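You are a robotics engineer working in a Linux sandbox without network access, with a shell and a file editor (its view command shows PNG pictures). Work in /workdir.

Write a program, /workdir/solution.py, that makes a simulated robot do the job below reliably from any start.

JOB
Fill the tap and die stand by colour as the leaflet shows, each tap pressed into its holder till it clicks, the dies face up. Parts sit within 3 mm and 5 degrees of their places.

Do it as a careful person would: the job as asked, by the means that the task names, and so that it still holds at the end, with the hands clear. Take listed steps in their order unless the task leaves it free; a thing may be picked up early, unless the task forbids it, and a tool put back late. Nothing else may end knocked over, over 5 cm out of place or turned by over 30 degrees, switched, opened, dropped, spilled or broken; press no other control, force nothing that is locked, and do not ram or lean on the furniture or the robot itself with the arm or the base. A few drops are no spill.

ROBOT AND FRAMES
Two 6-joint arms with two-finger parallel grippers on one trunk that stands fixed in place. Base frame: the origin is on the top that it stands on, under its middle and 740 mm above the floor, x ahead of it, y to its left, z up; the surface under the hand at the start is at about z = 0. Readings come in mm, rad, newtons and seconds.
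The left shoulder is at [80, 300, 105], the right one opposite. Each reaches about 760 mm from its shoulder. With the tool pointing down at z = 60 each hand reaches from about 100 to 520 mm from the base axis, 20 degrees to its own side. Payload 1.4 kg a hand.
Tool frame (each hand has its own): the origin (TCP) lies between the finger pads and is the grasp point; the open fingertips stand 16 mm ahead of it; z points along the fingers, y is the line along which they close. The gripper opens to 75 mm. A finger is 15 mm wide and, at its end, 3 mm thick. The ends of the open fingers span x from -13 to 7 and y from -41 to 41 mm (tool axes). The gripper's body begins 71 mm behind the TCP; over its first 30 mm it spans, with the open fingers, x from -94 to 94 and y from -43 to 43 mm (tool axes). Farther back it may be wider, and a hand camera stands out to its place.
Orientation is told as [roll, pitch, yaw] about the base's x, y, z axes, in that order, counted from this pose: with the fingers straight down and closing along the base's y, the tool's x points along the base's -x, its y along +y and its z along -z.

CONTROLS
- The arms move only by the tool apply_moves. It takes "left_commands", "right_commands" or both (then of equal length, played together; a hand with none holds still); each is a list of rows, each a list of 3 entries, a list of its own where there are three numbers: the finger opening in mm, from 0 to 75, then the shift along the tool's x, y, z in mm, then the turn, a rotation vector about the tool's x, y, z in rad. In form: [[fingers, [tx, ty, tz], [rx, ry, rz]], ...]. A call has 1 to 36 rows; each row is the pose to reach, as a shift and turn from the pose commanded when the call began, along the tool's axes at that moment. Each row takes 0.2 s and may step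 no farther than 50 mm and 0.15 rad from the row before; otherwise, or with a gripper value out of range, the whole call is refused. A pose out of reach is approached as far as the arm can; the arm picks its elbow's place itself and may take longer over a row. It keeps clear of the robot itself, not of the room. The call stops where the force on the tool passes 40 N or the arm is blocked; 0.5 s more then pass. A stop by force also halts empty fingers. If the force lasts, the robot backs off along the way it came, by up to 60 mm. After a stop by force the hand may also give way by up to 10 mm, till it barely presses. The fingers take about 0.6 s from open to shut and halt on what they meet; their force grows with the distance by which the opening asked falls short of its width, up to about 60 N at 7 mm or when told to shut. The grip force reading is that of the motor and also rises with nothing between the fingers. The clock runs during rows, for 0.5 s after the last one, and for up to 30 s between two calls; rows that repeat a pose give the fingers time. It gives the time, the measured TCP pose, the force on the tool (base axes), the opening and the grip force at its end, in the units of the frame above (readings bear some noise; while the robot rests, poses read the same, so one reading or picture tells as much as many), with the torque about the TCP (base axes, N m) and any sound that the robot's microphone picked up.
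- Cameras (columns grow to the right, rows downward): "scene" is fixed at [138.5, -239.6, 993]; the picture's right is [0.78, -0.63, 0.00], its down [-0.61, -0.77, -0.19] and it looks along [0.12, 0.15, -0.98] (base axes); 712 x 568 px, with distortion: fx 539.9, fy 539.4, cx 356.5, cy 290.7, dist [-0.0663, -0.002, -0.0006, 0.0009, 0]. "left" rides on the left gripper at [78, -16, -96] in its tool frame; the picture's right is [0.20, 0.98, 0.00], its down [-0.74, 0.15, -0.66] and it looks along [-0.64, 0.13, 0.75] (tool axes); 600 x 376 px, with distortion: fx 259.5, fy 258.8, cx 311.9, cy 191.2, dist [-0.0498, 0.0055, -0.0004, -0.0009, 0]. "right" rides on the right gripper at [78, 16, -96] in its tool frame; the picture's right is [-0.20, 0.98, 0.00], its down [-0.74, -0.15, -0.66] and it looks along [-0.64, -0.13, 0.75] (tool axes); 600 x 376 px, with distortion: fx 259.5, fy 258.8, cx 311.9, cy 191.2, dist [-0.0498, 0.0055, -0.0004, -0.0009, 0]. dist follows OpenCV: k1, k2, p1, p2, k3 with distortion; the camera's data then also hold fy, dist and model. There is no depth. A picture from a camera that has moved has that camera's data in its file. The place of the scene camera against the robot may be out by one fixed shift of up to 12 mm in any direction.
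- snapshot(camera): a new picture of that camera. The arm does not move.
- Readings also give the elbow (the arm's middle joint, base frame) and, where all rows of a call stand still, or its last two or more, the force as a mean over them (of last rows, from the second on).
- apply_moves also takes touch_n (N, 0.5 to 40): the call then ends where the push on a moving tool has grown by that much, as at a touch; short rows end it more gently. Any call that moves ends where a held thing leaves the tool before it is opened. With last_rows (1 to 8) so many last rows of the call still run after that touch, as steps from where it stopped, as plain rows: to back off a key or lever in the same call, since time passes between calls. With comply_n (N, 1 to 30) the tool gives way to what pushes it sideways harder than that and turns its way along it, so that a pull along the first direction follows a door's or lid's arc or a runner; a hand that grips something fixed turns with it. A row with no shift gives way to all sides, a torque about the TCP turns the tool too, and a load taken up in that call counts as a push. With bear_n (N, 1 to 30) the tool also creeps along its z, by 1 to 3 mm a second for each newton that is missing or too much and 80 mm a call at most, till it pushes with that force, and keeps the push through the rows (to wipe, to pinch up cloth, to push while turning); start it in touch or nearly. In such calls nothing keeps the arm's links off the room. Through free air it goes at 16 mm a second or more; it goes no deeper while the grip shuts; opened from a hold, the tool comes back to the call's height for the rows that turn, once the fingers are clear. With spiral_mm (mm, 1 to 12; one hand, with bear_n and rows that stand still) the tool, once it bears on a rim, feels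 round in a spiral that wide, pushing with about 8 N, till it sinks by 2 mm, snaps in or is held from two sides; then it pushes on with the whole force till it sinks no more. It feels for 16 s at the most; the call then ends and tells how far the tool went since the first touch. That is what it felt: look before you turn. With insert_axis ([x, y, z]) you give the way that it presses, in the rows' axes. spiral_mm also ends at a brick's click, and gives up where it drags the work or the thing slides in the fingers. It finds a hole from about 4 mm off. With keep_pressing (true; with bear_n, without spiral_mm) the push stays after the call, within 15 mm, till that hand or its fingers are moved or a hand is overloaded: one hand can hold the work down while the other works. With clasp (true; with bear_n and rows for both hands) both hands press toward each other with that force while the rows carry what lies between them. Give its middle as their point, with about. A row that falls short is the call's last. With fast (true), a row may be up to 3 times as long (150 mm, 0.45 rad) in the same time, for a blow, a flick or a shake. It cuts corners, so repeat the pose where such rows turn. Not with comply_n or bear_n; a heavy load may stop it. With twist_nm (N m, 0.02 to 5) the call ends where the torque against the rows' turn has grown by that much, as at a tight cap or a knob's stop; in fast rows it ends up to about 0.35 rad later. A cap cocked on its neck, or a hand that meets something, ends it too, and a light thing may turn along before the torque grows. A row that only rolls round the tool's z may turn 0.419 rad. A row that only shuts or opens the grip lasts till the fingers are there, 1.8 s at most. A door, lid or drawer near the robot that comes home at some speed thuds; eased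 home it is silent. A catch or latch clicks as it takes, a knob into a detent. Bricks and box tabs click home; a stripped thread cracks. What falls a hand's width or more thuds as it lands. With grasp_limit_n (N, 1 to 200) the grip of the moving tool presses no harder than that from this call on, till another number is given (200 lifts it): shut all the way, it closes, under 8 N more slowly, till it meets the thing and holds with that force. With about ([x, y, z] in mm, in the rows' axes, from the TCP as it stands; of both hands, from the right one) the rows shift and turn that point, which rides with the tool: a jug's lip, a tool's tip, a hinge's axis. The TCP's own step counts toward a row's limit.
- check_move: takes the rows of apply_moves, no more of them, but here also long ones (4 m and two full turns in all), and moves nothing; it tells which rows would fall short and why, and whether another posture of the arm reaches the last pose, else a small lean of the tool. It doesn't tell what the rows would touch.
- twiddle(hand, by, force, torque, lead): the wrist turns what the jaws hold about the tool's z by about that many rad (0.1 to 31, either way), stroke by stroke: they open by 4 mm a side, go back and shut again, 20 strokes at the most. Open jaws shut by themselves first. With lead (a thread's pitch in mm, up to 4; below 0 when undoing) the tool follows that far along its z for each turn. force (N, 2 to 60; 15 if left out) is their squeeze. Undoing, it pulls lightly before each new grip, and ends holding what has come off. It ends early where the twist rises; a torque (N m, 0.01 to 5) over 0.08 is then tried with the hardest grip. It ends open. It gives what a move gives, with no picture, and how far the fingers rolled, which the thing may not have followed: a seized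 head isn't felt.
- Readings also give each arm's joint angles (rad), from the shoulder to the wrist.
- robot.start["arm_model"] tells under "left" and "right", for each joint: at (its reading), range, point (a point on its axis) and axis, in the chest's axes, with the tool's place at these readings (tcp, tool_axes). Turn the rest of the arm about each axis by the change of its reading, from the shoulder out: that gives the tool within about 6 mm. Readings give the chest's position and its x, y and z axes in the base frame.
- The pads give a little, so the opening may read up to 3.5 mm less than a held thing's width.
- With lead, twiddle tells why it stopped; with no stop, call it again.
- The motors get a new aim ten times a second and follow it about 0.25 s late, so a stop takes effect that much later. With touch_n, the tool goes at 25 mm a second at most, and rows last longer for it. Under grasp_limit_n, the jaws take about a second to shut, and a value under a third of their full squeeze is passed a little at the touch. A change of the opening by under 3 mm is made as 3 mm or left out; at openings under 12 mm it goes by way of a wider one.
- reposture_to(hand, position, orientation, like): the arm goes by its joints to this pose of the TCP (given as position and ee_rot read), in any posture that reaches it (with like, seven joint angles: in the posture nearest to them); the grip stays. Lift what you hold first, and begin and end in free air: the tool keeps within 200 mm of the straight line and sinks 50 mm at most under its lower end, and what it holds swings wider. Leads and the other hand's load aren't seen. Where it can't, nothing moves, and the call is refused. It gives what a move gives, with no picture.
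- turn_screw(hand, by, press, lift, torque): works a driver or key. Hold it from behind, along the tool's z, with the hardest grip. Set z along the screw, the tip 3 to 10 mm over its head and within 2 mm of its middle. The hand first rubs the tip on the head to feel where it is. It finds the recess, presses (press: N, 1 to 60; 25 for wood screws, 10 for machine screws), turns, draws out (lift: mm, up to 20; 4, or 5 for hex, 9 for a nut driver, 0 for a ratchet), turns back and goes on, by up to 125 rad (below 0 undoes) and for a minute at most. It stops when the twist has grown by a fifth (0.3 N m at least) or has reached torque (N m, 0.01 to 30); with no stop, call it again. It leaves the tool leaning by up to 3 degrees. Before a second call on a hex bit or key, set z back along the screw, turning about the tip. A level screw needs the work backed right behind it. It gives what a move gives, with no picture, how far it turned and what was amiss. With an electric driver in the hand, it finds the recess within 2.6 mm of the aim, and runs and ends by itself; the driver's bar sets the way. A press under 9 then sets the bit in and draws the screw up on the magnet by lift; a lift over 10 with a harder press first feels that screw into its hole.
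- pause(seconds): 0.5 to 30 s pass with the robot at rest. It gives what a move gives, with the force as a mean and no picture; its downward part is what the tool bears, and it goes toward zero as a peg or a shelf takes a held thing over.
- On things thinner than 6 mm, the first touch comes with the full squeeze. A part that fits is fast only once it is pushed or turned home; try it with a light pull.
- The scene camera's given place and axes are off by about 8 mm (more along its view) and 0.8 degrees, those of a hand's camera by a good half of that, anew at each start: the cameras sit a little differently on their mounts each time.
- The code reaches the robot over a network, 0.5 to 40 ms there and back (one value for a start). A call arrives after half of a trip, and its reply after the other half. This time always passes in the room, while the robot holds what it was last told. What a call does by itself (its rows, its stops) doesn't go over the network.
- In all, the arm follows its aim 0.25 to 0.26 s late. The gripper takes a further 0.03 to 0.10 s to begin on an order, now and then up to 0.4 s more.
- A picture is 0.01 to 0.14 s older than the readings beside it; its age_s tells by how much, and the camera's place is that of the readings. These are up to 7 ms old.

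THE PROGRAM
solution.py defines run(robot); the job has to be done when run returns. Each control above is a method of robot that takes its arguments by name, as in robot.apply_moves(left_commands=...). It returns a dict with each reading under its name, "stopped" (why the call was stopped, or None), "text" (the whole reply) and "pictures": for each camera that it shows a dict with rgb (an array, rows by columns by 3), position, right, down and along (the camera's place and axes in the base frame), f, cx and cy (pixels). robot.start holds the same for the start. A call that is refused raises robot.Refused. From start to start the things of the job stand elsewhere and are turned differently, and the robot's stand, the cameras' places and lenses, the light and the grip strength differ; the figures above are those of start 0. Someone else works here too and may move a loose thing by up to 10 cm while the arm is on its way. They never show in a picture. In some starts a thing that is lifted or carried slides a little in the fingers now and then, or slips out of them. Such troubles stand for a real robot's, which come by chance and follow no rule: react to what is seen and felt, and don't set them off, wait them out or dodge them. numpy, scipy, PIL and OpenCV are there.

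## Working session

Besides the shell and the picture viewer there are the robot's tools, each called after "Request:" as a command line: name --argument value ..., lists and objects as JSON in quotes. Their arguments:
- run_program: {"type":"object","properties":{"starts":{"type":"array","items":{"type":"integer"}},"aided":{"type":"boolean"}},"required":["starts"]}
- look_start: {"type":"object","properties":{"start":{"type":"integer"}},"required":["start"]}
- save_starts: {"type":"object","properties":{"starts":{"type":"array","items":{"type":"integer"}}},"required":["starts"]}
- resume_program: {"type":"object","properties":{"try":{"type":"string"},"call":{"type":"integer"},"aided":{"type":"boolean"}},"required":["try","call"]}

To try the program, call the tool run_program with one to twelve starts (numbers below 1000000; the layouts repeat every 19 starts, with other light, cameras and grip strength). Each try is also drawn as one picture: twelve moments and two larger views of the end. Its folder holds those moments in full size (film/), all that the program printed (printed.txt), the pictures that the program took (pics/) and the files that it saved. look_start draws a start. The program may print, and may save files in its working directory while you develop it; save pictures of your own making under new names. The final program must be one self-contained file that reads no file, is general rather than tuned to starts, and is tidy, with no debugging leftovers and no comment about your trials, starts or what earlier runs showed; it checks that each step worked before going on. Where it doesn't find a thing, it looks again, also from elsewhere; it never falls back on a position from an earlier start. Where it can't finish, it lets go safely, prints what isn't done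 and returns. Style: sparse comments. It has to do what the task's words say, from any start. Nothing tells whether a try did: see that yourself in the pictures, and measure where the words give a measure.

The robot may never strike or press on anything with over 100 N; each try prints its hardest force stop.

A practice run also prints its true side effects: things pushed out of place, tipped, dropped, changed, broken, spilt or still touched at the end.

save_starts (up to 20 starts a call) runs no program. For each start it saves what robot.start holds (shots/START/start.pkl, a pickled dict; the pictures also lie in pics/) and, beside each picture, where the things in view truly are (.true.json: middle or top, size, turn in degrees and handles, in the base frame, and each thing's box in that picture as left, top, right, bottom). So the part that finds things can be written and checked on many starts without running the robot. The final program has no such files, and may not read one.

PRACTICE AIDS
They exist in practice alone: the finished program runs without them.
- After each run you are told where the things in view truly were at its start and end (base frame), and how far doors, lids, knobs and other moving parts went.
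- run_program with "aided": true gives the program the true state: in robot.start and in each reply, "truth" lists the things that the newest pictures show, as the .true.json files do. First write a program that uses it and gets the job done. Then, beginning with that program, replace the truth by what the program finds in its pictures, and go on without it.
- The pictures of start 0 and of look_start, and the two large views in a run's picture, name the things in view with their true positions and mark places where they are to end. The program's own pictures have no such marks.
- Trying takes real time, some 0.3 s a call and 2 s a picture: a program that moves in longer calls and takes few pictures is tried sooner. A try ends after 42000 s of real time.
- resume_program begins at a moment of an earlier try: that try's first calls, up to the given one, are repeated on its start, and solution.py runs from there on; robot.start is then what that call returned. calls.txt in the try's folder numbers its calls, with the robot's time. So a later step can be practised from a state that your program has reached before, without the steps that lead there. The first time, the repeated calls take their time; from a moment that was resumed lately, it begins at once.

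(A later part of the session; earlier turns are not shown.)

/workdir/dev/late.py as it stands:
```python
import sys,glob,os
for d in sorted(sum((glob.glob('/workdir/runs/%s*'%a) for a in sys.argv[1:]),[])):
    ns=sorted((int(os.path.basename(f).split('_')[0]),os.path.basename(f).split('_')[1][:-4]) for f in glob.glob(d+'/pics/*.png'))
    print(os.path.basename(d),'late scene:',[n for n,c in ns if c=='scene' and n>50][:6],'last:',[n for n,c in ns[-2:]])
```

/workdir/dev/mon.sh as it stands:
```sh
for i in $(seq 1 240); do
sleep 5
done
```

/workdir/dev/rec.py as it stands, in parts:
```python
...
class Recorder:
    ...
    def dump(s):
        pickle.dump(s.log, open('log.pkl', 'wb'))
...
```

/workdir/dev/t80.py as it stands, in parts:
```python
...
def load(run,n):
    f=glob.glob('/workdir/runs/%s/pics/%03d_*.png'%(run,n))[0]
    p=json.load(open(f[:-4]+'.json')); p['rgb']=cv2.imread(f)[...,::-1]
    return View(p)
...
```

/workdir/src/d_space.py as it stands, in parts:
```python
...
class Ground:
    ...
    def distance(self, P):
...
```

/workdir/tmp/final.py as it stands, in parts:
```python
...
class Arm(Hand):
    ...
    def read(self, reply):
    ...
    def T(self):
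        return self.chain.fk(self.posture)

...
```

```bash
cd /workdir && export OMP_NUM_THREADS=1 OPENBLAS_NUM_THREADS=1; cat > dev/cmp.py <<'EOF'
import sys,pickle,time,resource,os,numpy as np
ver,run=sys.argv[1:3]
st='/workdir/tmp/stream_%s.pkl'%run
if ver=='prep':
    with open(st,'wb') as f:
        for e in pickle.load(open('/workdir/runs/%s/log.pkl'%run,'rb')): pickle.dump(e,f)
    sys.exit()
G={'__name__':'sol'}; exec(open('/workdir/tmp/%s.py'%ver).read(),G)
f=open(st,'rb'); rss=lambda: resource.getrusage(resource.RUSAGE_SELF).ru_maxrss/1e3
class End(BaseException): pass
class R:
    start=pickle.load(f)[2]; i=0; cmds=[]; gaps=[]; t=time.process_time()
    class Refused(Exception): pass
    def __getattr__(s,n):
        def call(**k):
            R.gaps.append(time.process_time()-R.t)
            try: e=pickle.load(f)
            except EOFError: raise End
            R.i+=1
            if e[0]!=n: raise End
            rows=k.get('left_commands') or k.get('right_commands')
            R.cmds.append(np.array(rows[-1][1]) if rows else np.zeros(3))
            if R.i==44: R.r44=rss()
            R.t=time.process_time(); return e[2]
        return call
sv=G['Bench'].survey; out={}
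def survey(b):
    r=sv(b); out['things']={s.name:t.T[:3,3].copy() for s,t in b.things.items()}; out['stand']=b.stand.T.copy(); out['top']=b.ground.top.copy()
    b.ground.distance(np.zeros((1,3))); out['field']=b.ground.field; out['rss']=rss(); return r
G['Bench'].survey=survey
try: G['run'](R())
except End: pass
out['cmds']=R.cmds
pickle.dump(out,open('/workdir/tmp/cmp_%s_%s.pkl'%(ver,run),'wb'))
print(ver,run,'calls',R.i,'peak after survey %.0f, overall %.0f'%(out['rss'],rss()),'cpu %.0f, longest gaps'%sum(R.gaps),np.sort(R.gaps)[-3:].round(0))
EOF
for r in 036_start419 036_start425 032_start400 031_start404; do python3 dev/cmp.py prep $r; python3 dev/cmp.py final_v9 $r & python3 dev/cmp.py final $r; wait; done
python3 - <<'EOF'
import pickle,numpy as np
for r in '036_start419 036_start425 032_start400 031_start404'.split():
    a,b=[pickle.load(open('/workdir/tmp/cmp_%s_%s.pkl'%(v,r),'rb')) for v in ('final_v9','final')]
    print(r,len(a['things']),len(b['things']),'things',max(np.abs(a['things'][k]-b['things'][k]).max() for k in a['things']).round(2),'stand',np.abs(a['stand']-b['stand']).max().round(2),'top differs',(a['top']!=b['top']).mean().round(4),'field',np.percentile(np.abs(a['field']-b['field']),[50,90,99,100]).round(3),b['field'].dtype,b['field'].shape==a['field'].shape)
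    n=min(len(a['cmds']),len(b['cmds'])); d=np.abs(np.array(a['cmds'][:n])-np.array(b['cmds'][:n])).max(1); print('  cmds',n,np.percentile(d,[50,90,99,100]).round(2))
EOF
```

```text
Not done: yellow die, red die, green die, blue die, yellow holder, red holder, green holder, blue holder, yellow tap, red tap, green tap, blue tap
final_v9 036_start419 calls 46 peak after survey 596, overall 605 cpu 36, longest gaps [ 0.  0. 35.]
Not done: yellow die, red die, green die, blue die, yellow holder, red holder, green holder, blue holder, yellow tap, red tap, green tap, blue tap
final 036_start419 calls 46 peak after survey 321, overall 321 cpu 39, longest gaps [ 0.  0. 37.]
Not done: yellow die, red die, green die, blue die, yellow holder, red holder, green holder, blue holder, yellow tap, red tap, green tap, blue tap
final_v9 036_start425 calls 46 peak after survey 484, overall 484 cpu 31, longest gaps [ 0.  0. 30.]
Not done: yellow die, red die, green die, blue die, yellow holder, red holder, green holder, blue holder, yellow tap, red tap, green tap, blue tap
final 036_start425 calls 46 peak after survey 316, overall 316 cpu 33, longest gaps [ 0.  0. 32.]
final_v9 032_start400 calls 47 peak after survey 594, overall 605 cpu 37, longest gaps [ 0.  0. 35.]
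final 032_start400 calls 47 peak after survey 316, overall 316 cpu 38, longest gaps [ 0.  0. 37.]
final_v9 031_start404 calls 45 peak after survey 580, overall 609 cpu 73, longest gaps [ 0. 36. 36.]
final 031_start404 calls 45 peak after survey 321, overall 321 cpu 77, longest gaps [ 0. 38. 38.]
036_start419 12 12 things 0.11 stand 0.04 top differs 0.0008 field [ 0.  0.  0. 65.] float32 True
  cmds 45 [0.   0.   0.04 0.05]
036_start425 12 12 things 0.08 stand 0.04 top differs 0.0008 field [ 0.  0.  0. 15.] float32 True
  cmds 45 [0.   0.   0.05 0.05]
032_start400 12 12 things 0.07 stand 0.02 top differs 0.0009 field [ 0.  0.  0. 10.] float32 True
  cmds 45 [0.   0.   0.06 0.07]
031_start404 12 12 things 0.17 stand 0.1 top differs 0.0013 field [ 0.     0.     2.328 18.028] float32 True
  cmds 43 [0.   0.   0.07 0.12]
```

```bash
cd /workdir && python3 dev/final.py | tail -1 && cp tmp/final.py solution.py && cp tmp/final.py tmp/final_v10.py && rm -rf tmp/src_v10 && cp -r src tmp/src_v10 && diff tmp/final_v9.py solution.py; rm -f tmp/stream_*; sed -i 's/seq 1 240/seq 1 500/; s/sleep 5/sleep 10/' dev/mon.sh; nohup sh dev/mon.sh > tmp/mon.txt 2>&1 &
sleep 1
```

```text
lines 2258 longest [128, 129, 129, 130, 130, 130, 130, 131, 131, 131, 132, 135] over 140: 0
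196a197
> STEPS = 256
218c219,224
<     return np.array([m * lit for m in (yellow, red, green, blue, table, wood, steel)] + [log.mean(2) * 1.5], np.float32)
---
>     return np.array([packed(m * lit) for m in (yellow, red, green, blue, table, wood, steel)] + [packed(log.mean(2) * 1.5)])
> 
> 
> def packed(image):
>     """An image in 16 bits, since many are kept at once."""
>     return (np.clip(image, 0, 255) * STEPS + 0.5).astype(np.uint16)
225c231
<     return out.reshape(shape + image.shape[2:])
---
>     return out.reshape(shape + image.shape[2:]) * np.float32(1 / STEPS)
232,233c238,239
<         self.rgb = cv2.GaussianBlur(np.asarray(picture["rgb"], np.float32), (0, 0), 0.7)
<         self.maps = colour_maps(self.rgb)
---
>         rgb = cv2.GaussianBlur(np.asarray(picture["rgb"], np.float32), (0, 0), 0.7)
>         self.rgb, self.maps = packed(rgb), colour_maps(rgb)
241c247
<         self.source, self.state, self.plan = None, None, (None,)
---
>         self.source, self.state = None, None
266c272
<         view.open, view.plan = self.open.copy(), (None,)
---
>         view.open = self.open.copy()
274c280
<         paint = (self.maps[colour] > 0.55) & (self.rgb.max(2) > 90 * (colour == YELLOW)) & (self.open > 0)
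---
>         paint = (self.maps[colour] > 0.55 * STEPS) & (self.rgb.max(2) > 90 * STEPS * (colour == YELLOW)) & (self.open > 0)
695,700c701,704
<     key = z, view.T.tobytes()
<     if view.plan[0] != key:
<         P = FIELD + UP * z
<         uv, ahead = view.project(P), (P - view.eye) @ view.T[:3, 2]
<         view.plan = key, uv, view.sees(uv) & (ahead > 0.55 * np.linalg.norm(P - view.eye, axis=-1)) & (view.focal[0] > 0.4 * ahead)
<     plan = sample(view.maps[kind], view.plan[1]) * view.plan[2]
---
>     P = FIELD + UP * z
>     uv, ahead = view.project(P), (P - view.eye) @ view.T[:3, 2]
>     seen = view.sees(uv) & (ahead > 0.55 * norm(P - view.eye)) & (view.focal[0] > 0.4 * ahead)
>     plan = sample(view.maps[kind], uv) * seen
1111,1112c1115,1116
<         bare = cv2.morphologyEx((view.maps[TABLE] > 0.6).astype(np.uint8) & view.open, cv2.MORPH_OPEN, np.ones((5, 5), np.uint8))
<         bare = cv2.erode(bare, np.ones((3, 3), np.uint8))
---
>         bare = (view.maps[TABLE] > 0.6 * STEPS).astype(np.uint8) & view.open
>         bare = cv2.erode(cv2.morphologyEx(bare, cv2.MORPH_OPEN, np.ones((5, 5), np.uint8)), np.ones((3, 3), np.uint8))
1131c1135
<         return sample(far.astype(np.float32), np.atleast_2d((P[..., :2] - self.grid[0, 0]) / self.CELL)[..., ::-1]) < reach
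---
>         return sample(packed(far), np.atleast_2d((P[..., :2] - self.grid[0, 0]) / self.CELL)[..., ::-1]) < reach
1140c1144,1147
<             self.field = (ndimage.distance_transform_edt(levels >= top[..., None]) * self.CELL - self.CELL / 2).astype(np.float32)
---
>             across = np.array([cv2.distanceTransform((z >= top).astype(np.uint8), cv2.DIST_L2, cv2.DIST_MASK_PRECISE) for z in levels])
>             drops = np.arange(len(levels), dtype=np.float32)[:, None, None]
>             squares = [(across[k::-1] ** 2 + drops[:k + 1] ** 2).min(0) for k in range(len(levels))]
>             self.field = (np.sqrt(np.dstack(squares)) - 0.5) * self.CELL
```

Request:
run_program --starts '[447,449,450,451,452,453,454,455,456,457,458,463]'

```text
start 447: the program ran to its end; ended at 732 s after 513 calls; force stops 0; side effects: none; picture: runs/041_start447/film.png
truly, at the start (base frame, mm): yellow tap holder middle [328.0, -430.0, 23.0], turned -158.0 degrees; yellow banded die middle [526.0, -21.0, 6.0], turned 164.0 degrees; red tap holder middle [585.0, -405.0, 23.0], turned -6.0 degrees; red banded die middle [299.0, 68.0, 7.0], turned -9.0 degrees; green tap holder middle [154.0, -330.0, 23.0], turned 20.0 degrees; green banded die middle [412.0, 89.0, 9.0], turned -102.0 degrees; blue tap holder middle [446.0, -428.0, 23.0], turned -121.0 degrees; blue banded die middle [211.0, 96.0, 11.0], turned 150.0 degrees; yellow ringed tap middle [402.0, 6.0, 49.0], turned -90.0 degrees; red ringed tap middle [272.0, 6.0, 54.0], turned -90.0 degrees; green ringed tap middle [467.0, 6.0, 61.0], turned -90.0 degrees; blue ringed tap middle [337.0, 6.0, 64.0], turned -90.0 degrees; knurled nut middle [357.0, 338.0, 86.0], turned -90.0 degrees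; chaser middle [381.0, 359.0, 45.0], turned -45.0 degrees; pipe guide middle [357.0, 383.0, 77.0], turned -90.0 degrees; die head cover middle [357.0, 383.0, 71.0], turned -90.0 degrees
truly, at the end (base frame, mm): yellow tap holder middle [407.0, -100.0, 29.0], turned -75.0 degrees; yellow banded die middle [347.0, -100.0, 27.0], turned 93.0 degrees; red tap holder middle [407.0, -165.0, 29.0], turned 31.0 degrees; red banded die middle [347.0, -165.0, 29.0], turned -76.0 degrees; green tap holder middle [407.0, -232.0, 29.0], turned 29.0 degrees; green banded die middle [347.0, -232.0, 31.0], turned -76.0 degrees; blue tap holder middle [407.0, -304.0, 29.0], turned -54.0 degrees; blue banded die middle [347.0, -304.0, 33.0], turned 32.0 degrees; yellow ringed tap middle [407.0, -100.0, 72.0], turned -89.0 degrees; red ringed tap middle [407.0, -165.0, 77.0], turned -156.0 degrees; green ringed tap middle [407.0, -232.0, 84.0], turned -114.0 degrees; blue ringed tap middle [407.0, -304.0, 87.0], turned -139.0 degrees; pipe guide middle [357.0, 383.0, 77.0], turned -90.0 degrees; die head cover middle [357.0, 383.0, 71.0], turned -90.0 degrees; chaser middle [381.0, 359.0, 45.0], turned -45.0 degrees; chaser middle [381.0, 407.0, 45.0], turned 45.0 degrees
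All dies, holders and taps are in place.

start 449: the program ran to its end; ended at 554 s after 430 calls; force stops 0; side effects: none; picture: runs/041_start449/film.png
truly, at the start (base frame, mm): yellow tap holder middle [221.0, -611.0, 23.0], turned 133.0 degrees; yellow banded die middle [528.0, -105.0, 6.0], turned -128.0 degrees; red tap holder middle [484.0, -591.0, 23.0], turned 113.0 degrees; red banded die middle [286.0, -110.0, 7.0], turned 42.0 degrees; green tap holder middle [125.0, -453.0, 23.0], turned -135.0 degrees; green banded die middle [404.0, -111.0, 9.0], turned -94.0 degrees; blue tap holder middle [347.0, -615.0, 23.0], turned 85.0 degrees; blue banded die middle [149.0, -135.0, 11.0], turned -131.0 degrees; yellow ringed tap middle [400.0, -197.0, 49.0], turned -92.0 degrees; red ringed tap middle [270.0, -192.0, 54.0], turned -92.0 degrees; green ringed tap middle [465.0, -199.0, 61.0], turned -92.0 degrees; blue ringed tap middle [335.0, -194.0, 64.0], turned -92.0 degrees; knurled nut middle [357.0, 228.0, 86.0], turned -90.0 degrees; pipe guide middle [357.0, 183.0, 77.0], turned -90.0 degrees; die head cover middle [357.0, 183.0, 71.0], turned -90.0 degrees; draining block middle [368.0, -196.0, 14.0], turned -92.0 degrees
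truly, at the end (base frame, mm): yellow tap holder middle [407.0, -300.0, 29.0], turned 96.0 degrees; yellow banded die middle [347.0, -300.0, 27.0], turned -162.0 degrees; red tap holder middle [407.0, -365.0, 29.0], turned 113.0 degrees; red banded die middle [347.0, -365.0, 29.0], turned -13.0 degrees; green tap holder middle [407.0, -432.0, 29.0], turned -70.0 degrees; green banded die middle [347.0, -432.0, 31.0], turned -149.0 degrees; blue tap holder middle [407.0, -504.0, 29.0], turned 54.0 degrees; blue banded die middle [347.0, -504.0, 33.0], turned 127.0 degrees; yellow ringed tap middle [407.0, -300.0, 72.0], turned -146.0 degrees; red ringed tap middle [407.0, -365.0, 77.0], turned -106.0 degrees; green ringed tap middle [407.0, -432.0, 84.0], turned -128.0 degrees; blue ringed tap middle [407.0, -504.0, 87.0], turned -147.0 degrees; knurled nut middle [357.0, 228.0, 86.0], turned -90.0 degrees; planet pin middle [250.0, 385.0, 36.0], turned -90.0 degrees; planet pin middle [250.0, 432.0, 36.0], turned -90.0 degrees; pipe guide middle [357.0, 183.0, 77.0], turned -90.0 degrees
All dies, holders and taps are in place.

start 450: the program ran to its end; ended at 673 s after 480 calls; force stops 0; side effects: none; picture: runs/041_start450/film.png
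truly, at the start (base frame, mm): yellow tap holder middle [334.0, -374.0, 23.0], turned 25.0 degrees; yellow banded die middle [526.0, 75.0, 6.0], turned -61.0 degrees; red tap holder middle [484.0, -220.0, 23.0], turned 6.0 degrees; red banded die middle [372.0, 81.0, 7.0], turned -126.0 degrees; green tap holder middle [245.0, -314.0, 23.0], turned 23.0 degrees; green banded die middle [448.0, 78.0, 9.0], turned -88.0 degrees; blue tap holder middle [492.0, -365.0, 23.0], turned -115.0 degrees; blue banded die middle [163.0, -25.0, 11.0], turned 43.0 degrees; yellow ringed tap middle [383.0, 9.0, 49.0], turned -89.0 degrees; red ringed tap middle [253.0, 8.0, 54.0], turned -89.0 degrees; green ringed tap middle [448.0, 10.0, 61.0], turned -89.0 degrees; blue ringed tap middle [318.0, 8.0, 64.0], turned -89.0 degrees; knurled nut middle [357.0, 338.0, 86.0], turned -90.0 degrees; chaser middle [381.0, 359.0, 45.0], turned -45.0 degrees; pipe guide middle [357.0, 383.0, 77.0], turned -90.0 degrees; die head cover middle [357.0, 383.0, 71.0], turned -90.0 degrees
truly, at the end (base frame, mm): yellow tap holder middle [407.0, -100.0, 29.0], turned 118.0 degrees; yellow banded die middle [347.0, -100.0, 27.0], turned -42.0 degrees; red tap holder middle [407.0, -165.0, 29.0], turned -32.0 degrees; red banded die middle [347.0, -165.0, 29.0], turned 173.0 degrees; green tap holder middle [407.0, -232.0, 29.0], turned 14.0 degrees; green banded die middle [347.0, -232.0, 31.0], turned -89.0 degrees; blue tap holder middle [407.0, -304.0, 29.0], turned -108.0 degrees; blue banded die middle [347.0, -304.0, 33.0], turned 8.0 degrees; yellow ringed tap middle [407.0, -100.0, 72.0], turned -91.0 degrees; red ringed tap middle [407.0, -165.0, 77.0], turned -153.0 degrees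; green ringed tap middle [407.0, -232.0, 84.0], turned -116.0 degrees; blue ringed tap middle [407.0, -304.0, 87.0], turned -142.0 degrees; knurled nut middle [357.0, 338.0, 86.0], turned -90.0 degrees; pipe guide middle [357.0, 383.0, 77.0], turned -90.0 degrees; die head cover middle [357.0, 383.0, 71.0], turned -90.0 degrees; knurled nut middle [357.0, 428.0, 86.0], turned -90.0 degrees
All dies, holders and taps are in place.

start 451: the program ran to its end; ended at 656 s after 492 calls; force stops 0; side effects: none; picture: runs/041_start451/film.png
truly, at the start (base frame, mm): yellow tap holder middle [428.0, -390.0, 23.0], turned -25.0 degrees; yellow banded die middle [496.0, 104.0, 6.0], turned -132.0 degrees; red tap holder middle [513.0, -453.0, 23.0], turned -42.0 degrees; red banded die middle [230.0, 89.0, 7.0], turned -36.0 degrees; green tap holder middle [238.0, -251.0, 23.0], turned -147.0 degrees; green banded die middle [430.0, 82.0, 9.0], turned -103.0 degrees; blue tap holder middle [265.0, -404.0, 23.0], turned 118.0 degrees; blue banded die middle [108.0, 27.0, 11.0], turned -20.0 degrees; yellow ringed tap middle [437.0, 9.0, 49.0], turned -89.0 degrees; red ringed tap middle [307.0, 7.0, 54.0], turned -89.0 degrees; green ringed tap middle [502.0, 9.0, 61.0], turned -89.0 degrees; blue ringed tap middle [372.0, 8.0, 64.0], turned -89.0 degrees; knurled nut middle [357.0, 338.0, 86.0], turned -90.0 degrees; pipe guide middle [357.0, 383.0, 77.0], turned -90.0 degrees; die head cover middle [357.0, 383.0, 71.0], turned -90.0 degrees; chaser middle [333.0, 359.0, 45.0], turned -135.0 degrees
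truly, at the end (base frame, mm): yellow tap holder middle [407.0, -100.0, 29.0], turned 31.0 degrees; yellow banded die middle [347.0, -100.0, 27.0], turned 174.0 degrees; red tap holder middle [407.0, -165.0, 29.0], turned -21.0 degrees; red banded die middle [348.0, -165.0, 29.0], turned -76.0 degrees; green tap holder middle [407.0, -232.0, 29.0], turned -127.0 degrees; green banded die middle [347.0, -232.0, 31.0], turned -149.0 degrees; blue tap holder middle [407.0, -304.0, 29.0], turned 121.0 degrees; blue banded die middle [347.0, -304.0, 33.0], turned -41.0 degrees; yellow ringed tap middle [407.0, -100.0, 72.0], turned -88.0 degrees; red ringed tap middle [407.0, -165.0, 77.0], turned -143.0 degrees; green ringed tap middle [407.0, -232.0, 84.0], turned -113.0 degrees; blue ringed tap middle [407.0, -304.0, 87.0], turned -135.0 degrees; knurled nut middle [357.0, 338.0, 86.0], turned -90.0 degrees; pipe guide middle [357.0, 383.0, 77.0], turned -90.0 degrees; chaser middle [333.0, 359.0, 45.0], turned -135.0 degrees; die head cover middle [357.0, 383.0, 71.0], turned -90.0 degrees
All dies, holders and taps are in place.

start 452: the program ran to its end; ended at 1161 s after 661 calls; force stops 0; side effects: none; picture: runs/041_start452/film.png
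truly, at the start (base frame, mm): yellow tap holder middle [163.0, -246.0, 23.0], turned -96.0 degrees; yellow banded die middle [466.0, 190.0, 6.0], turned 85.0 degrees; red tap holder middle [437.0, -343.0, 23.0], turned 8.0 degrees; red banded die middle [280.0, 145.0, 7.0], turned -102.0 degrees; green tap holder middle [279.0, -352.0, 23.0], turned -157.0 degrees; green banded die middle [383.0, 155.0, 9.0], turned -84.0 degrees; blue tap holder middle [431.0, -265.0, 23.0], turned -86.0 degrees; blue banded die middle [44.0, 110.0, 11.0], turned 98.0 degrees; yellow ringed tap middle [323.0, 63.0, 49.0], turned -94.0 degrees; red ringed tap middle [193.0, 72.0, 54.0], turned -94.0 degrees; green ringed tap middle [388.0, 59.0, 61.0], turned -94.0 degrees; blue ringed tap middle [258.0, 68.0, 64.0], turned -94.0 degrees; knurled nut middle [307.0, 388.0, 86.0], turned -90.0 degrees; scrap tray middle [307.0, 261.0, 15.0], turned -90.0 degrees; chaser middle [331.0, 409.0, 45.0], turned -45.0 degrees; pipe guide middle [307.0, 433.0, 77.0], turned -90.0 degrees
truly, at the end (base frame, mm): yellow tap holder middle [357.0, -49.0, 29.0], turned -135.0 degrees; yellow banded die middle [297.0, -50.0, 27.0], turned 68.0 degrees; red tap holder middle [357.0, -115.0, 29.0], turned 72.0 degrees; red banded die middle [298.0, -115.0, 29.0], turned -164.0 degrees; green tap holder middle [357.0, -182.0, 29.0], turned -83.0 degrees; green banded die middle [297.0, -182.0, 31.0], turned 122.0 degrees; blue tap holder middle [357.0, -254.0, 29.0], turned 167.0 degrees; blue banded die middle [297.0, -254.0, 33.0], turned 89.0 degrees; yellow ringed tap middle [357.0, -49.0, 72.0], turned -113.0 degrees; red ringed tap middle [357.0, -115.0, 77.0], turned -133.0 degrees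; green ringed tap middle [357.0, -182.0, 84.0], turned -120.0 degrees; blue ringed tap middle [357.0, -254.0, 87.0], turned -146.0 degrees; knurled nut middle [307.0, 388.0, 86.0], turned -90.0 degrees; pipe guide middle [307.0, 433.0, 77.0], turned -90.0 degrees; die head cover middle [307.0, 433.0, 71.0], turned -90.0 degrees; chaser middle [331.0, 409.0, 45.0], turned -45.0 degrees
All dies, holders and taps are in place.

start 453: the program ran to its end; ended at 936 s after 758 calls; force stops 0; side effects: none; picture: runs/041_start453/film.png
truly, at the start (base frame, mm): yellow tap holder middle [238.0, -354.0, 23.0], turned -124.0 degrees; yellow banded die middle [492.0, 187.0, 6.0], turned 35.0 degrees; red tap holder middle [561.0, -396.0, 23.0], turned -4.0 degrees; red banded die middle [312.0, 104.0, 7.0], turned -93.0 degrees; green tap holder middle [228.0, -181.0, 23.0], turned -46.0 degrees; green banded die middle [426.0, 86.0, 9.0], turned 55.0 degrees; blue tap holder middle [484.0, -243.0, 23.0], turned 114.0 degrees; blue banded die middle [113.0, 54.0, 11.0], turned -170.0 degrees; yellow ringed tap middle [368.0, -8.0, 49.0], turned -95.0 degrees; red ringed tap middle [239.0, 3.0, 54.0], turned -95.0 degrees; green ringed tap middle [433.0, -14.0, 61.0], turned -95.0 degrees; blue ringed tap middle [304.0, -3.0, 64.0], turned -95.0 degrees; knurled nut middle [357.0, 338.0, 86.0], turned -90.0 degrees; pipe guide middle [357.0, 383.0, 77.0], turned -90.0 degrees; die head cover middle [357.0, 383.0, 71.0], turned -90.0 degrees; chaser middle [381.0, 407.0, 45.0], turned 45.0 degrees
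truly, at the end (base frame, mm): yellow tap holder middle [406.0, -100.0, 29.0], turned -63.0 degrees; yellow banded die middle [347.0, -101.0, 27.0], turned -17.0 degrees; red tap holder middle [407.0, -165.0, 29.0], turned -58.0 degrees; red banded die middle [347.0, -165.0, 29.0], turned -18.0 degrees; green tap holder middle [407.0, -232.0, 29.0], turned -89.0 degrees; green banded die middle [347.0, -232.0, 31.0], turned 73.0 degrees; blue tap holder middle [407.0, -304.0, 29.0], turned 70.0 degrees; blue banded die middle [347.0, -304.0, 33.0], turned 156.0 degrees; yellow ringed tap middle [406.0, -100.0, 72.0], turned -86.0 degrees; red ringed tap middle [407.0, -165.0, 77.0], turned -150.0 degrees; green ringed tap middle [407.0, -232.0, 84.0], turned -122.0 degrees; blue ringed tap middle [407.0, -304.0, 87.0], turned -148.0 degrees; knurled nut middle [357.0, 338.0, 86.0], turned -90.0 degrees; die head cover middle [357.0, 383.0, 71.0], turned -90.0 degrees; scrap tray middle [357.0, 211.0, 15.0], turned -90.0 degrees; draining block middle [336.0, -5.0, 14.0], turned -95.0 degrees
All dies, holders and taps are in place.

start 454: the program ran to its end; ended at 762 s after 544 calls; force stops 0; side effects: none; picture: runs/041_start454/film.png
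truly, at the start (base frame, mm): yellow tap holder middle [344.0, -419.0, 23.0], turned -1.0 degrees; yellow banded die middle [663.0, 6.0, 6.0], turned -27.0 degrees; red tap holder middle [493.0, -341.0, 23.0], turned 150.0 degrees; red banded die middle [346.0, 85.0, 7.0], turned -70.0 degrees; green tap holder middle [207.0, -247.0, 23.0], turned 82.0 degrees; green banded die middle [540.0, 35.0, 9.0], turned -71.0 degrees; blue tap holder middle [486.0, -436.0, 23.0], turned 61.0 degrees; blue banded die middle [154.0, 183.0, 11.0], turned 77.0 degrees; yellow ringed tap middle [321.0, 1.0, 49.0], turned -83.0 degrees; red ringed tap middle [192.0, -16.0, 54.0], turned -83.0 degrees; green ringed tap middle [385.0, 9.0, 61.0], turned -83.0 degrees; blue ringed tap middle [256.0, -8.0, 64.0], turned -83.0 degrees; knurled nut middle [357.0, 338.0, 86.0], turned -90.0 degrees; pipe guide middle [357.0, 383.0, 77.0], turned -90.0 degrees; die head cover middle [357.0, 383.0, 71.0], turned -90.0 degrees; chaser middle [381.0, 407.0, 45.0], turned 45.0 degrees
truly, at the end (base frame, mm): yellow tap holder middle [407.0, -100.0, 29.0], turned -68.0 degrees; yellow banded die middle [347.0, -100.0, 27.0], turned -122.0 degrees; red tap holder middle [407.0, -165.0, 29.0], turned -148.0 degrees; red banded die middle [347.0, -165.0, 29.0], turned -62.0 degrees; green tap holder middle [406.0, -232.0, 29.0], turned 72.0 degrees; green banded die middle [347.0, -232.0, 31.0], turned -124.0 degrees; blue tap holder middle [407.0, -304.0, 29.0], turned 150.0 degrees; blue banded die middle [347.0, -304.0, 33.0], turned -101.0 degrees; yellow ringed tap middle [407.0, -100.0, 72.0], turned -89.0 degrees; red ringed tap middle [407.0, -165.0, 77.0], turned -154.0 degrees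; green ringed tap middle [406.0, -232.0, 84.0], turned -114.0 degrees; blue ringed tap middle [407.0, -304.0, 87.0], turned -139.0 degrees; knurled nut middle [357.0, 338.0, 86.0], turned -90.0 degrees; die head cover middle [357.0, 383.0, 71.0], turned -90.0 degrees; scrap tray middle [357.0, 211.0, 15.0], turned -90.0 degrees; draining block middle [289.0, -3.0, 14.0], turned -83.0 degrees
All dies, holders and taps are in place.

start 455: the program ran to its end; ended at 630 s after 454 calls; force stops 0; side effects: none; picture: runs/041_start455/film.png
truly, at the start (base frame, mm): yellow tap holder middle [468.0, -377.0, 23.0], turned -54.0 degrees; yellow banded die middle [569.0, 30.0, 6.0], turned -23.0 degrees; red tap holder middle [526.0, -246.0, 23.0], turned -111.0 degrees; red banded die middle [333.0, 94.0, 7.0], turned -91.0 degrees; green tap holder middle [210.0, -144.0, 23.0], turned 149.0 degrees; green banded die middle [432.0, 94.0, 9.0], turned 100.0 degrees; blue tap holder middle [380.0, -418.0, 23.0], turned -110.0 degrees; blue banded die middle [230.0, 126.0, 11.0], turned 152.0 degrees; yellow ringed tap middle [361.0, 13.0, 49.0], turned -83.0 degrees; red ringed tap middle [232.0, -4.0, 54.0], turned -83.0 degrees; green ringed tap middle [426.0, 21.0, 61.0], turned -83.0 degrees; blue ringed tap middle [297.0, 4.0, 64.0], turned -83.0 degrees; knurled nut middle [357.0, 338.0, 86.0], turned -90.0 degrees; pipe guide middle [357.0, 383.0, 77.0], turned -90.0 degrees; die head cover middle [357.0, 383.0, 71.0], turned -90.0 degrees; chaser middle [381.0, 407.0, 45.0], turned 45.0 degrees
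truly, at the end (base frame, mm): yellow tap holder middle [407.0, -100.0, 29.0], turned -12.0 degrees; yellow banded die middle [347.0, -100.0, 27.0], turned -97.0 degrees; red tap holder middle [407.0, -165.0, 29.0], turned -73.0 degrees; red banded die middle [347.0, -165.0, 29.0], turned -74.0 degrees; green tap holder middle [407.0, -232.0, 29.0], turned 78.0 degrees; green banded die middle [347.0, -232.0, 31.0], turned -12.0 degrees; blue tap holder middle [407.0, -304.0, 29.0], turned -138.0 degrees; blue banded die middle [347.0, -304.0, 33.0], turned 130.0 degrees; yellow ringed tap middle [407.0, -100.0, 72.0], turned -87.0 degrees; red ringed tap middle [407.0, -165.0, 77.0], turned -146.0 degrees; green ringed tap middle [407.0, -232.0, 84.0], turned -111.0 degrees; blue ringed tap middle [407.0, -304.0, 87.0], turned -136.0 degrees; knurled nut middle [357.0, 338.0, 86.0], turned -90.0 degrees; die head cover middle [357.0, 383.0, 71.0], turned -90.0 degrees; scrap tray middle [357.0, 211.0, 15.0], turned -90.0 degrees; planet pin middle [250.0, 632.0, 36.0], turned -90.0 degrees
All dies, holders and taps are in place.

start 456: the program ran to its end; ended at 998 s after 596 calls; force stops 0; side effects: none; picture: runs/041_start456/film.png
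truly, at the start (base frame, mm): yellow tap holder middle [290.0, -361.0, 23.0], turned 132.0 degrees; yellow banded die middle [612.0, 63.0, 6.0], turned -15.0 degrees; red tap holder middle [514.0, -192.0, 23.0], turned -66.0 degrees; red banded die middle [226.0, 153.0, 7.0], turned -102.0 degrees; green tap holder middle [177.0, -210.0, 23.0], turned 175.0 degrees; green banded die middle [418.0, 154.0, 9.0], turned 21.0 degrees; blue tap holder middle [508.0, -326.0, 23.0], turned -82.0 degrees; blue banded die middle [186.0, 59.0, 11.0], turned -77.0 degrees; yellow ringed tap middle [393.0, 54.0, 49.0], turned -82.0 degrees; red ringed tap middle [264.0, 36.0, 54.0], turned -82.0 degrees; green ringed tap middle [457.0, 63.0, 61.0], turned -82.0 degrees; blue ringed tap middle [329.0, 45.0, 64.0], turned -82.0 degrees; knurled nut middle [357.0, 388.0, 86.0], turned -90.0 degrees; scrap tray middle [357.0, 261.0, 15.0], turned -90.0 degrees; chaser middle [333.0, 409.0, 45.0], turned -135.0 degrees; pipe guide middle [357.0, 433.0, 77.0], turned -90.0 degrees
truly, at the end (base frame, mm): yellow tap holder middle [407.0, -50.0, 29.0], turned 173.0 degrees; yellow banded die middle [347.0, -50.0, 27.0], turned -65.0 degrees; red tap holder middle [407.0, -115.0, 29.0], turned -16.0 degrees; red banded die middle [347.0, -115.0, 29.0], turned -127.0 degrees; green tap holder middle [407.0, -182.0, 29.0], turned 109.0 degrees; green banded die middle [347.0, -182.0, 31.0], turned -59.0 degrees; blue tap holder middle [407.0, -254.0, 29.0], turned -70.0 degrees; blue banded die middle [347.0, -254.0, 33.0], turned 114.0 degrees; yellow ringed tap middle [407.0, -50.0, 72.0], turned -83.0 degrees; red ringed tap middle [407.0, -115.0, 77.0], turned -135.0 degrees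; green ringed tap middle [407.0, -182.0, 84.0], turned -105.0 degrees; blue ringed tap middle [407.0, -254.0, 87.0], turned -122.0 degrees; die head cover middle [357.0, 433.0, 71.0], turned -90.0 degrees; scrap tray middle [357.0, 261.0, 15.0], turned -90.0 degrees; draining block middle [361.0, 50.0, 14.0], turned -82.0 degrees; planet pin middle [250.0, 635.0, 36.0], turned -90.0 degrees
All dies, holders and taps are in place.

start 457: the program ran to its end; ended at 653 s after 487 calls; force stops 0; side effects: none; picture: runs/041_start457/film.png
truly, at the start (base frame, mm): yellow tap holder middle [257.0, -346.0, 23.0], turned -69.0 degrees; yellow banded die middle [472.0, 208.0, 6.0], turned 40.0 degrees; red tap holder middle [416.0, -304.0, 23.0], turned 95.0 degrees; red banded die middle [298.0, 153.0, 7.0], turned -95.0 degrees; green tap holder middle [148.0, -312.0, 23.0], turned 107.0 degrees; green banded die middle [403.0, 138.0, 9.0], turned -86.0 degrees; blue tap holder middle [331.0, -356.0, 23.0], turned 104.0 degrees; blue banded die middle [31.0, 103.0, 11.0], turned 172.0 degrees; yellow ringed tap middle [310.0, 60.0, 49.0], turned -94.0 degrees; red ringed tap middle [180.0, 69.0, 54.0], turned -94.0 degrees; green ringed tap middle [374.0, 56.0, 61.0], turned -94.0 degrees; blue ringed tap middle [245.0, 64.0, 64.0], turned -94.0 degrees; knurled nut middle [307.0, 388.0, 86.0], turned -90.0 degrees; scrap tray middle [307.0, 261.0, 15.0], turned -90.0 degrees; chaser middle [331.0, 409.0, 45.0], turned -45.0 degrees; pipe guide middle [307.0, 433.0, 77.0], turned -90.0 degrees
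truly, at the end (base frame, mm): yellow tap holder middle [357.0, -50.0, 29.0], turned -50.0 degrees; yellow banded die middle [297.0, -50.0, 27.0], turned -18.0 degrees; red tap holder middle [357.0, -115.0, 29.0], turned 92.0 degrees; red banded die middle [297.0, -115.0, 29.0], turned -88.0 degrees; green tap holder middle [357.0, -182.0, 29.0], turned 107.0 degrees; green banded die middle [297.0, -182.0, 31.0], turned -147.0 degrees; blue tap holder middle [356.0, -254.0, 29.0], turned 88.0 degrees; blue banded die middle [297.0, -254.0, 33.0], turned 171.0 degrees; yellow ringed tap middle [357.0, -50.0, 72.0], turned -135.0 degrees; red ringed tap middle [357.0, -115.0, 77.0], turned -146.0 degrees; green ringed tap middle [357.0, -182.0, 84.0], turned -121.0 degrees; blue ringed tap middle [356.0, -254.0, 87.0], turned -145.0 degrees; knurled nut middle [307.0, 388.0, 86.0], turned -90.0 degrees; pipe guide middle [307.0, 433.0, 77.0], turned -90.0 degrees; die head cover middle [307.0, 433.0, 71.0], turned -90.0 degrees; chaser middle [331.0, 409.0, 45.0], turned -45.0 degrees
All dies, holders and taps are in place.

start 458: the program ran to its end; ended at 691 s after 494 calls; force stops 0; side effects: none; picture: runs/041_start458/film.png
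truly, at the start (base frame, mm): yellow tap holder middle [243.0, -413.0, 23.0], turned 104.0 degrees; yellow banded die middle [461.0, 80.0, 6.0], turned -82.0 degrees; red tap holder middle [478.0, -398.0, 23.0], turned -26.0 degrees; red banded die middle [246.0, 52.0, 7.0], turned 148.0 degrees; green tap holder middle [236.0, -310.0, 23.0], turned 146.0 degrees; green banded die middle [372.0, 80.0, 9.0], turned -99.0 degrees; blue tap holder middle [364.0, -434.0, 23.0], turned -112.0 degrees; blue banded die middle [99.0, 34.0, 11.0], turned -168.0 degrees; yellow ringed tap middle [453.0, -3.0, 49.0], turned -96.0 degrees; red ringed tap middle [324.0, 10.0, 54.0], turned -96.0 degrees; green ringed tap middle [518.0, -9.0, 61.0], turned -96.0 degrees; blue ringed tap middle [389.0, 4.0, 64.0], turned -96.0 degrees; knurled nut middle [357.0, 338.0, 86.0], turned -90.0 degrees; pipe guide middle [357.0, 383.0, 77.0], turned -90.0 degrees; die head cover middle [357.0, 383.0, 71.0], turned -90.0 degrees; chaser middle [381.0, 407.0, 45.0], turned 45.0 degrees
truly, at the end (base frame, mm): yellow tap holder middle [407.0, -100.0, 29.0], turned 56.0 degrees; yellow banded die middle [347.0, -100.0, 27.0], turned -75.0 degrees; red tap holder middle [407.0, -165.0, 29.0], turned 8.0 degrees; red banded die middle [347.0, -165.0, 29.0], turned 101.0 degrees; green tap holder middle [407.0, -232.0, 29.0], turned 123.0 degrees; green banded die middle [347.0, -232.0, 31.0], turned 144.0 degrees; blue tap holder middle [407.0, -304.0, 29.0], turned -17.0 degrees; blue banded die middle [347.0, -304.0, 33.0], turned -177.0 degrees; yellow ringed tap middle [407.0, -100.0, 72.0], turned -91.0 degrees; red ringed tap middle [407.0, -165.0, 77.0], turned -148.0 degrees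; green ringed tap middle [407.0, -232.0, 84.0], turned -115.0 degrees; blue ringed tap middle [407.0, -304.0, 87.0], turned -138.0 degrees; scrap tray middle [357.0, 211.0, 15.0], turned -90.0 degrees; draining block middle [421.0, 1.0, 14.0], turned -96.0 degrees; die head leaflet middle [666.0, 328.0, 133.0], turned -90.0 degrees; tap set leaflet middle [666.0, -193.0, 133.0], turned -90.0 degrees
All dies, holders and taps are in place.

start 463: the program ran to its end; ended at 771 s after 521 calls; force stops 0; side effects: none; picture: runs/041_start463/film.png
truly, at the start (base frame, mm): yellow tap holder middle [323.0, -386.0, 23.0], turned -74.0 degrees; yellow banded die middle [341.0, 188.0, 6.0], turned -76.0 degrees; red tap holder middle [399.0, -154.0, 23.0], turned 154.0 degrees; red banded die middle [267.0, 127.0, 7.0], turned 98.0 degrees; green tap holder middle [183.0, -362.0, 23.0], turned 143.0 degrees; green banded die middle [447.0, 117.0, 9.0], turned -125.0 degrees; blue tap holder middle [372.0, -238.0, 23.0], turned -161.0 degrees; blue banded die middle [8.0, 100.0, 11.0], turned 53.0 degrees; yellow ringed tap middle [302.0, 56.0, 49.0], turned -90.0 degrees; red ringed tap middle [172.0, 56.0, 54.0], turned -90.0 degrees; green ringed tap middle [367.0, 56.0, 61.0], turned -90.0 degrees; blue ringed tap middle [237.0, 56.0, 64.0], turned -90.0 degrees; knurled nut middle [257.0, 388.0, 86.0], turned -90.0 degrees; chaser middle [281.0, 409.0, 45.0], turned -45.0 degrees; scrap tray middle [257.0, 261.0, 15.0], turned -90.0 degrees; die head leaflet middle [566.0, 378.0, 133.0], turned -90.0 degrees
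truly, at the end (base frame, mm): yellow tap holder middle [307.0, -50.0, 29.0], turned -56.0 degrees; red tap holder middle [307.0, -115.0, 29.0], turned -170.0 degrees; red banded die middle [247.0, -115.0, 29.0], turned 24.0 degrees; green tap holder middle [307.0, -182.0, 29.0], turned 78.0 degrees; green banded die middle [247.0, -182.0, 31.0], turned -42.0 degrees; blue tap holder middle [307.0, -254.0, 29.0], turned -160.0 degrees; blue banded die middle [247.0, -254.0, 33.0], turned -46.0 degrees; yellow ringed tap middle [307.0, -50.0, 72.0], turned -107.0 degrees; red ringed tap middle [307.0, -115.0, 77.0], turned -141.0 degrees; green ringed tap middle [307.0, -182.0, 84.0], turned -115.0 degrees; blue ringed tap middle [307.0, -254.0, 87.0], turned -142.0 degrees; knurled nut middle [257.0, 388.0, 86.0], turned -90.0 degrees; pipe guide middle [257.0, 433.0, 77.0], turned -90.0 degrees; die head cover middle [257.0, 433.0, 71.0], turned -90.0 degrees; chaser middle [281.0, 409.0, 45.0], turned -45.0 degrees; scrap tray middle [257.0, 261.0, 15.0], turned -90.0 degrees
All dies, holders and taps are in place.
```

```bash
cd /workdir && export OMP_NUM_THREADS=1 OPENBLAS_NUM_THREADS=1; pkill -f mon.sh; sort -k3 -n tmp/mon.txt | head -2; python3 dev/late.py 041; python3 - <<'EOF'
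import cv2,glob,os,numpy as np
ds=sorted(glob.glob('/workdir/runs/041_*'))
for k in range(2):
    ims=[]
    for d in ds[6*k:6*k+6]:
        for f in sorted(glob.glob(d+'/pics/*.png'),key=lambda f:int(os.path.basename(f).split('_')[0]))[-2:]:
            im=cv2.resize(np.ascontiguousarray(cv2.imread(f)[::-1,::-1][126:376,130:470]),(500,368),interpolation=cv2.INTER_CUBIC)
            cv2.putText(im,d[-3:],(5,20),0,0.7,(0,255,255),2); ims.append(im)
    cv2.imwrite('/workdir/tmp/%s.png'%'ab'[k],np.vstack([np.hstack(ims[i:i+4]) for i in range(0,12,4)]))
EOF
```

```text
23:35:51 avail 836 load 20.00 304/49 297/50 292/46 292/47 275/41 272/41 278/40 278/40 275/38 275/38 279/34 272/37 
23:34:59 avail 855 load 20.21 292/46 286/43 278/42 272/40 275/34 271/33 278/32 278/32 275/30 275/29 278/26 272/28 
041_start447 late scene: [] last: [550, 553]
041_start449 late scene: [] last: [465, 467]
041_start450 late scene: [149] last: [517, 519]
041_start451 late scene: [] last: [529, 531]
041_start452 late scene: [] last: [705, 707]
041_start453 late scene: [] last: [801, 803]
041_start454 late scene: [] last: [582, 584]
041_start455 late scene: [] last: [491, 493]
041_start456 late scene: [] last: [636, 639]
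041_start457 late scene: [] last: [523, 525]
041_start458 late scene: [] last: [531, 533]
041_start463 late scene: [] last: [560, 562]
```

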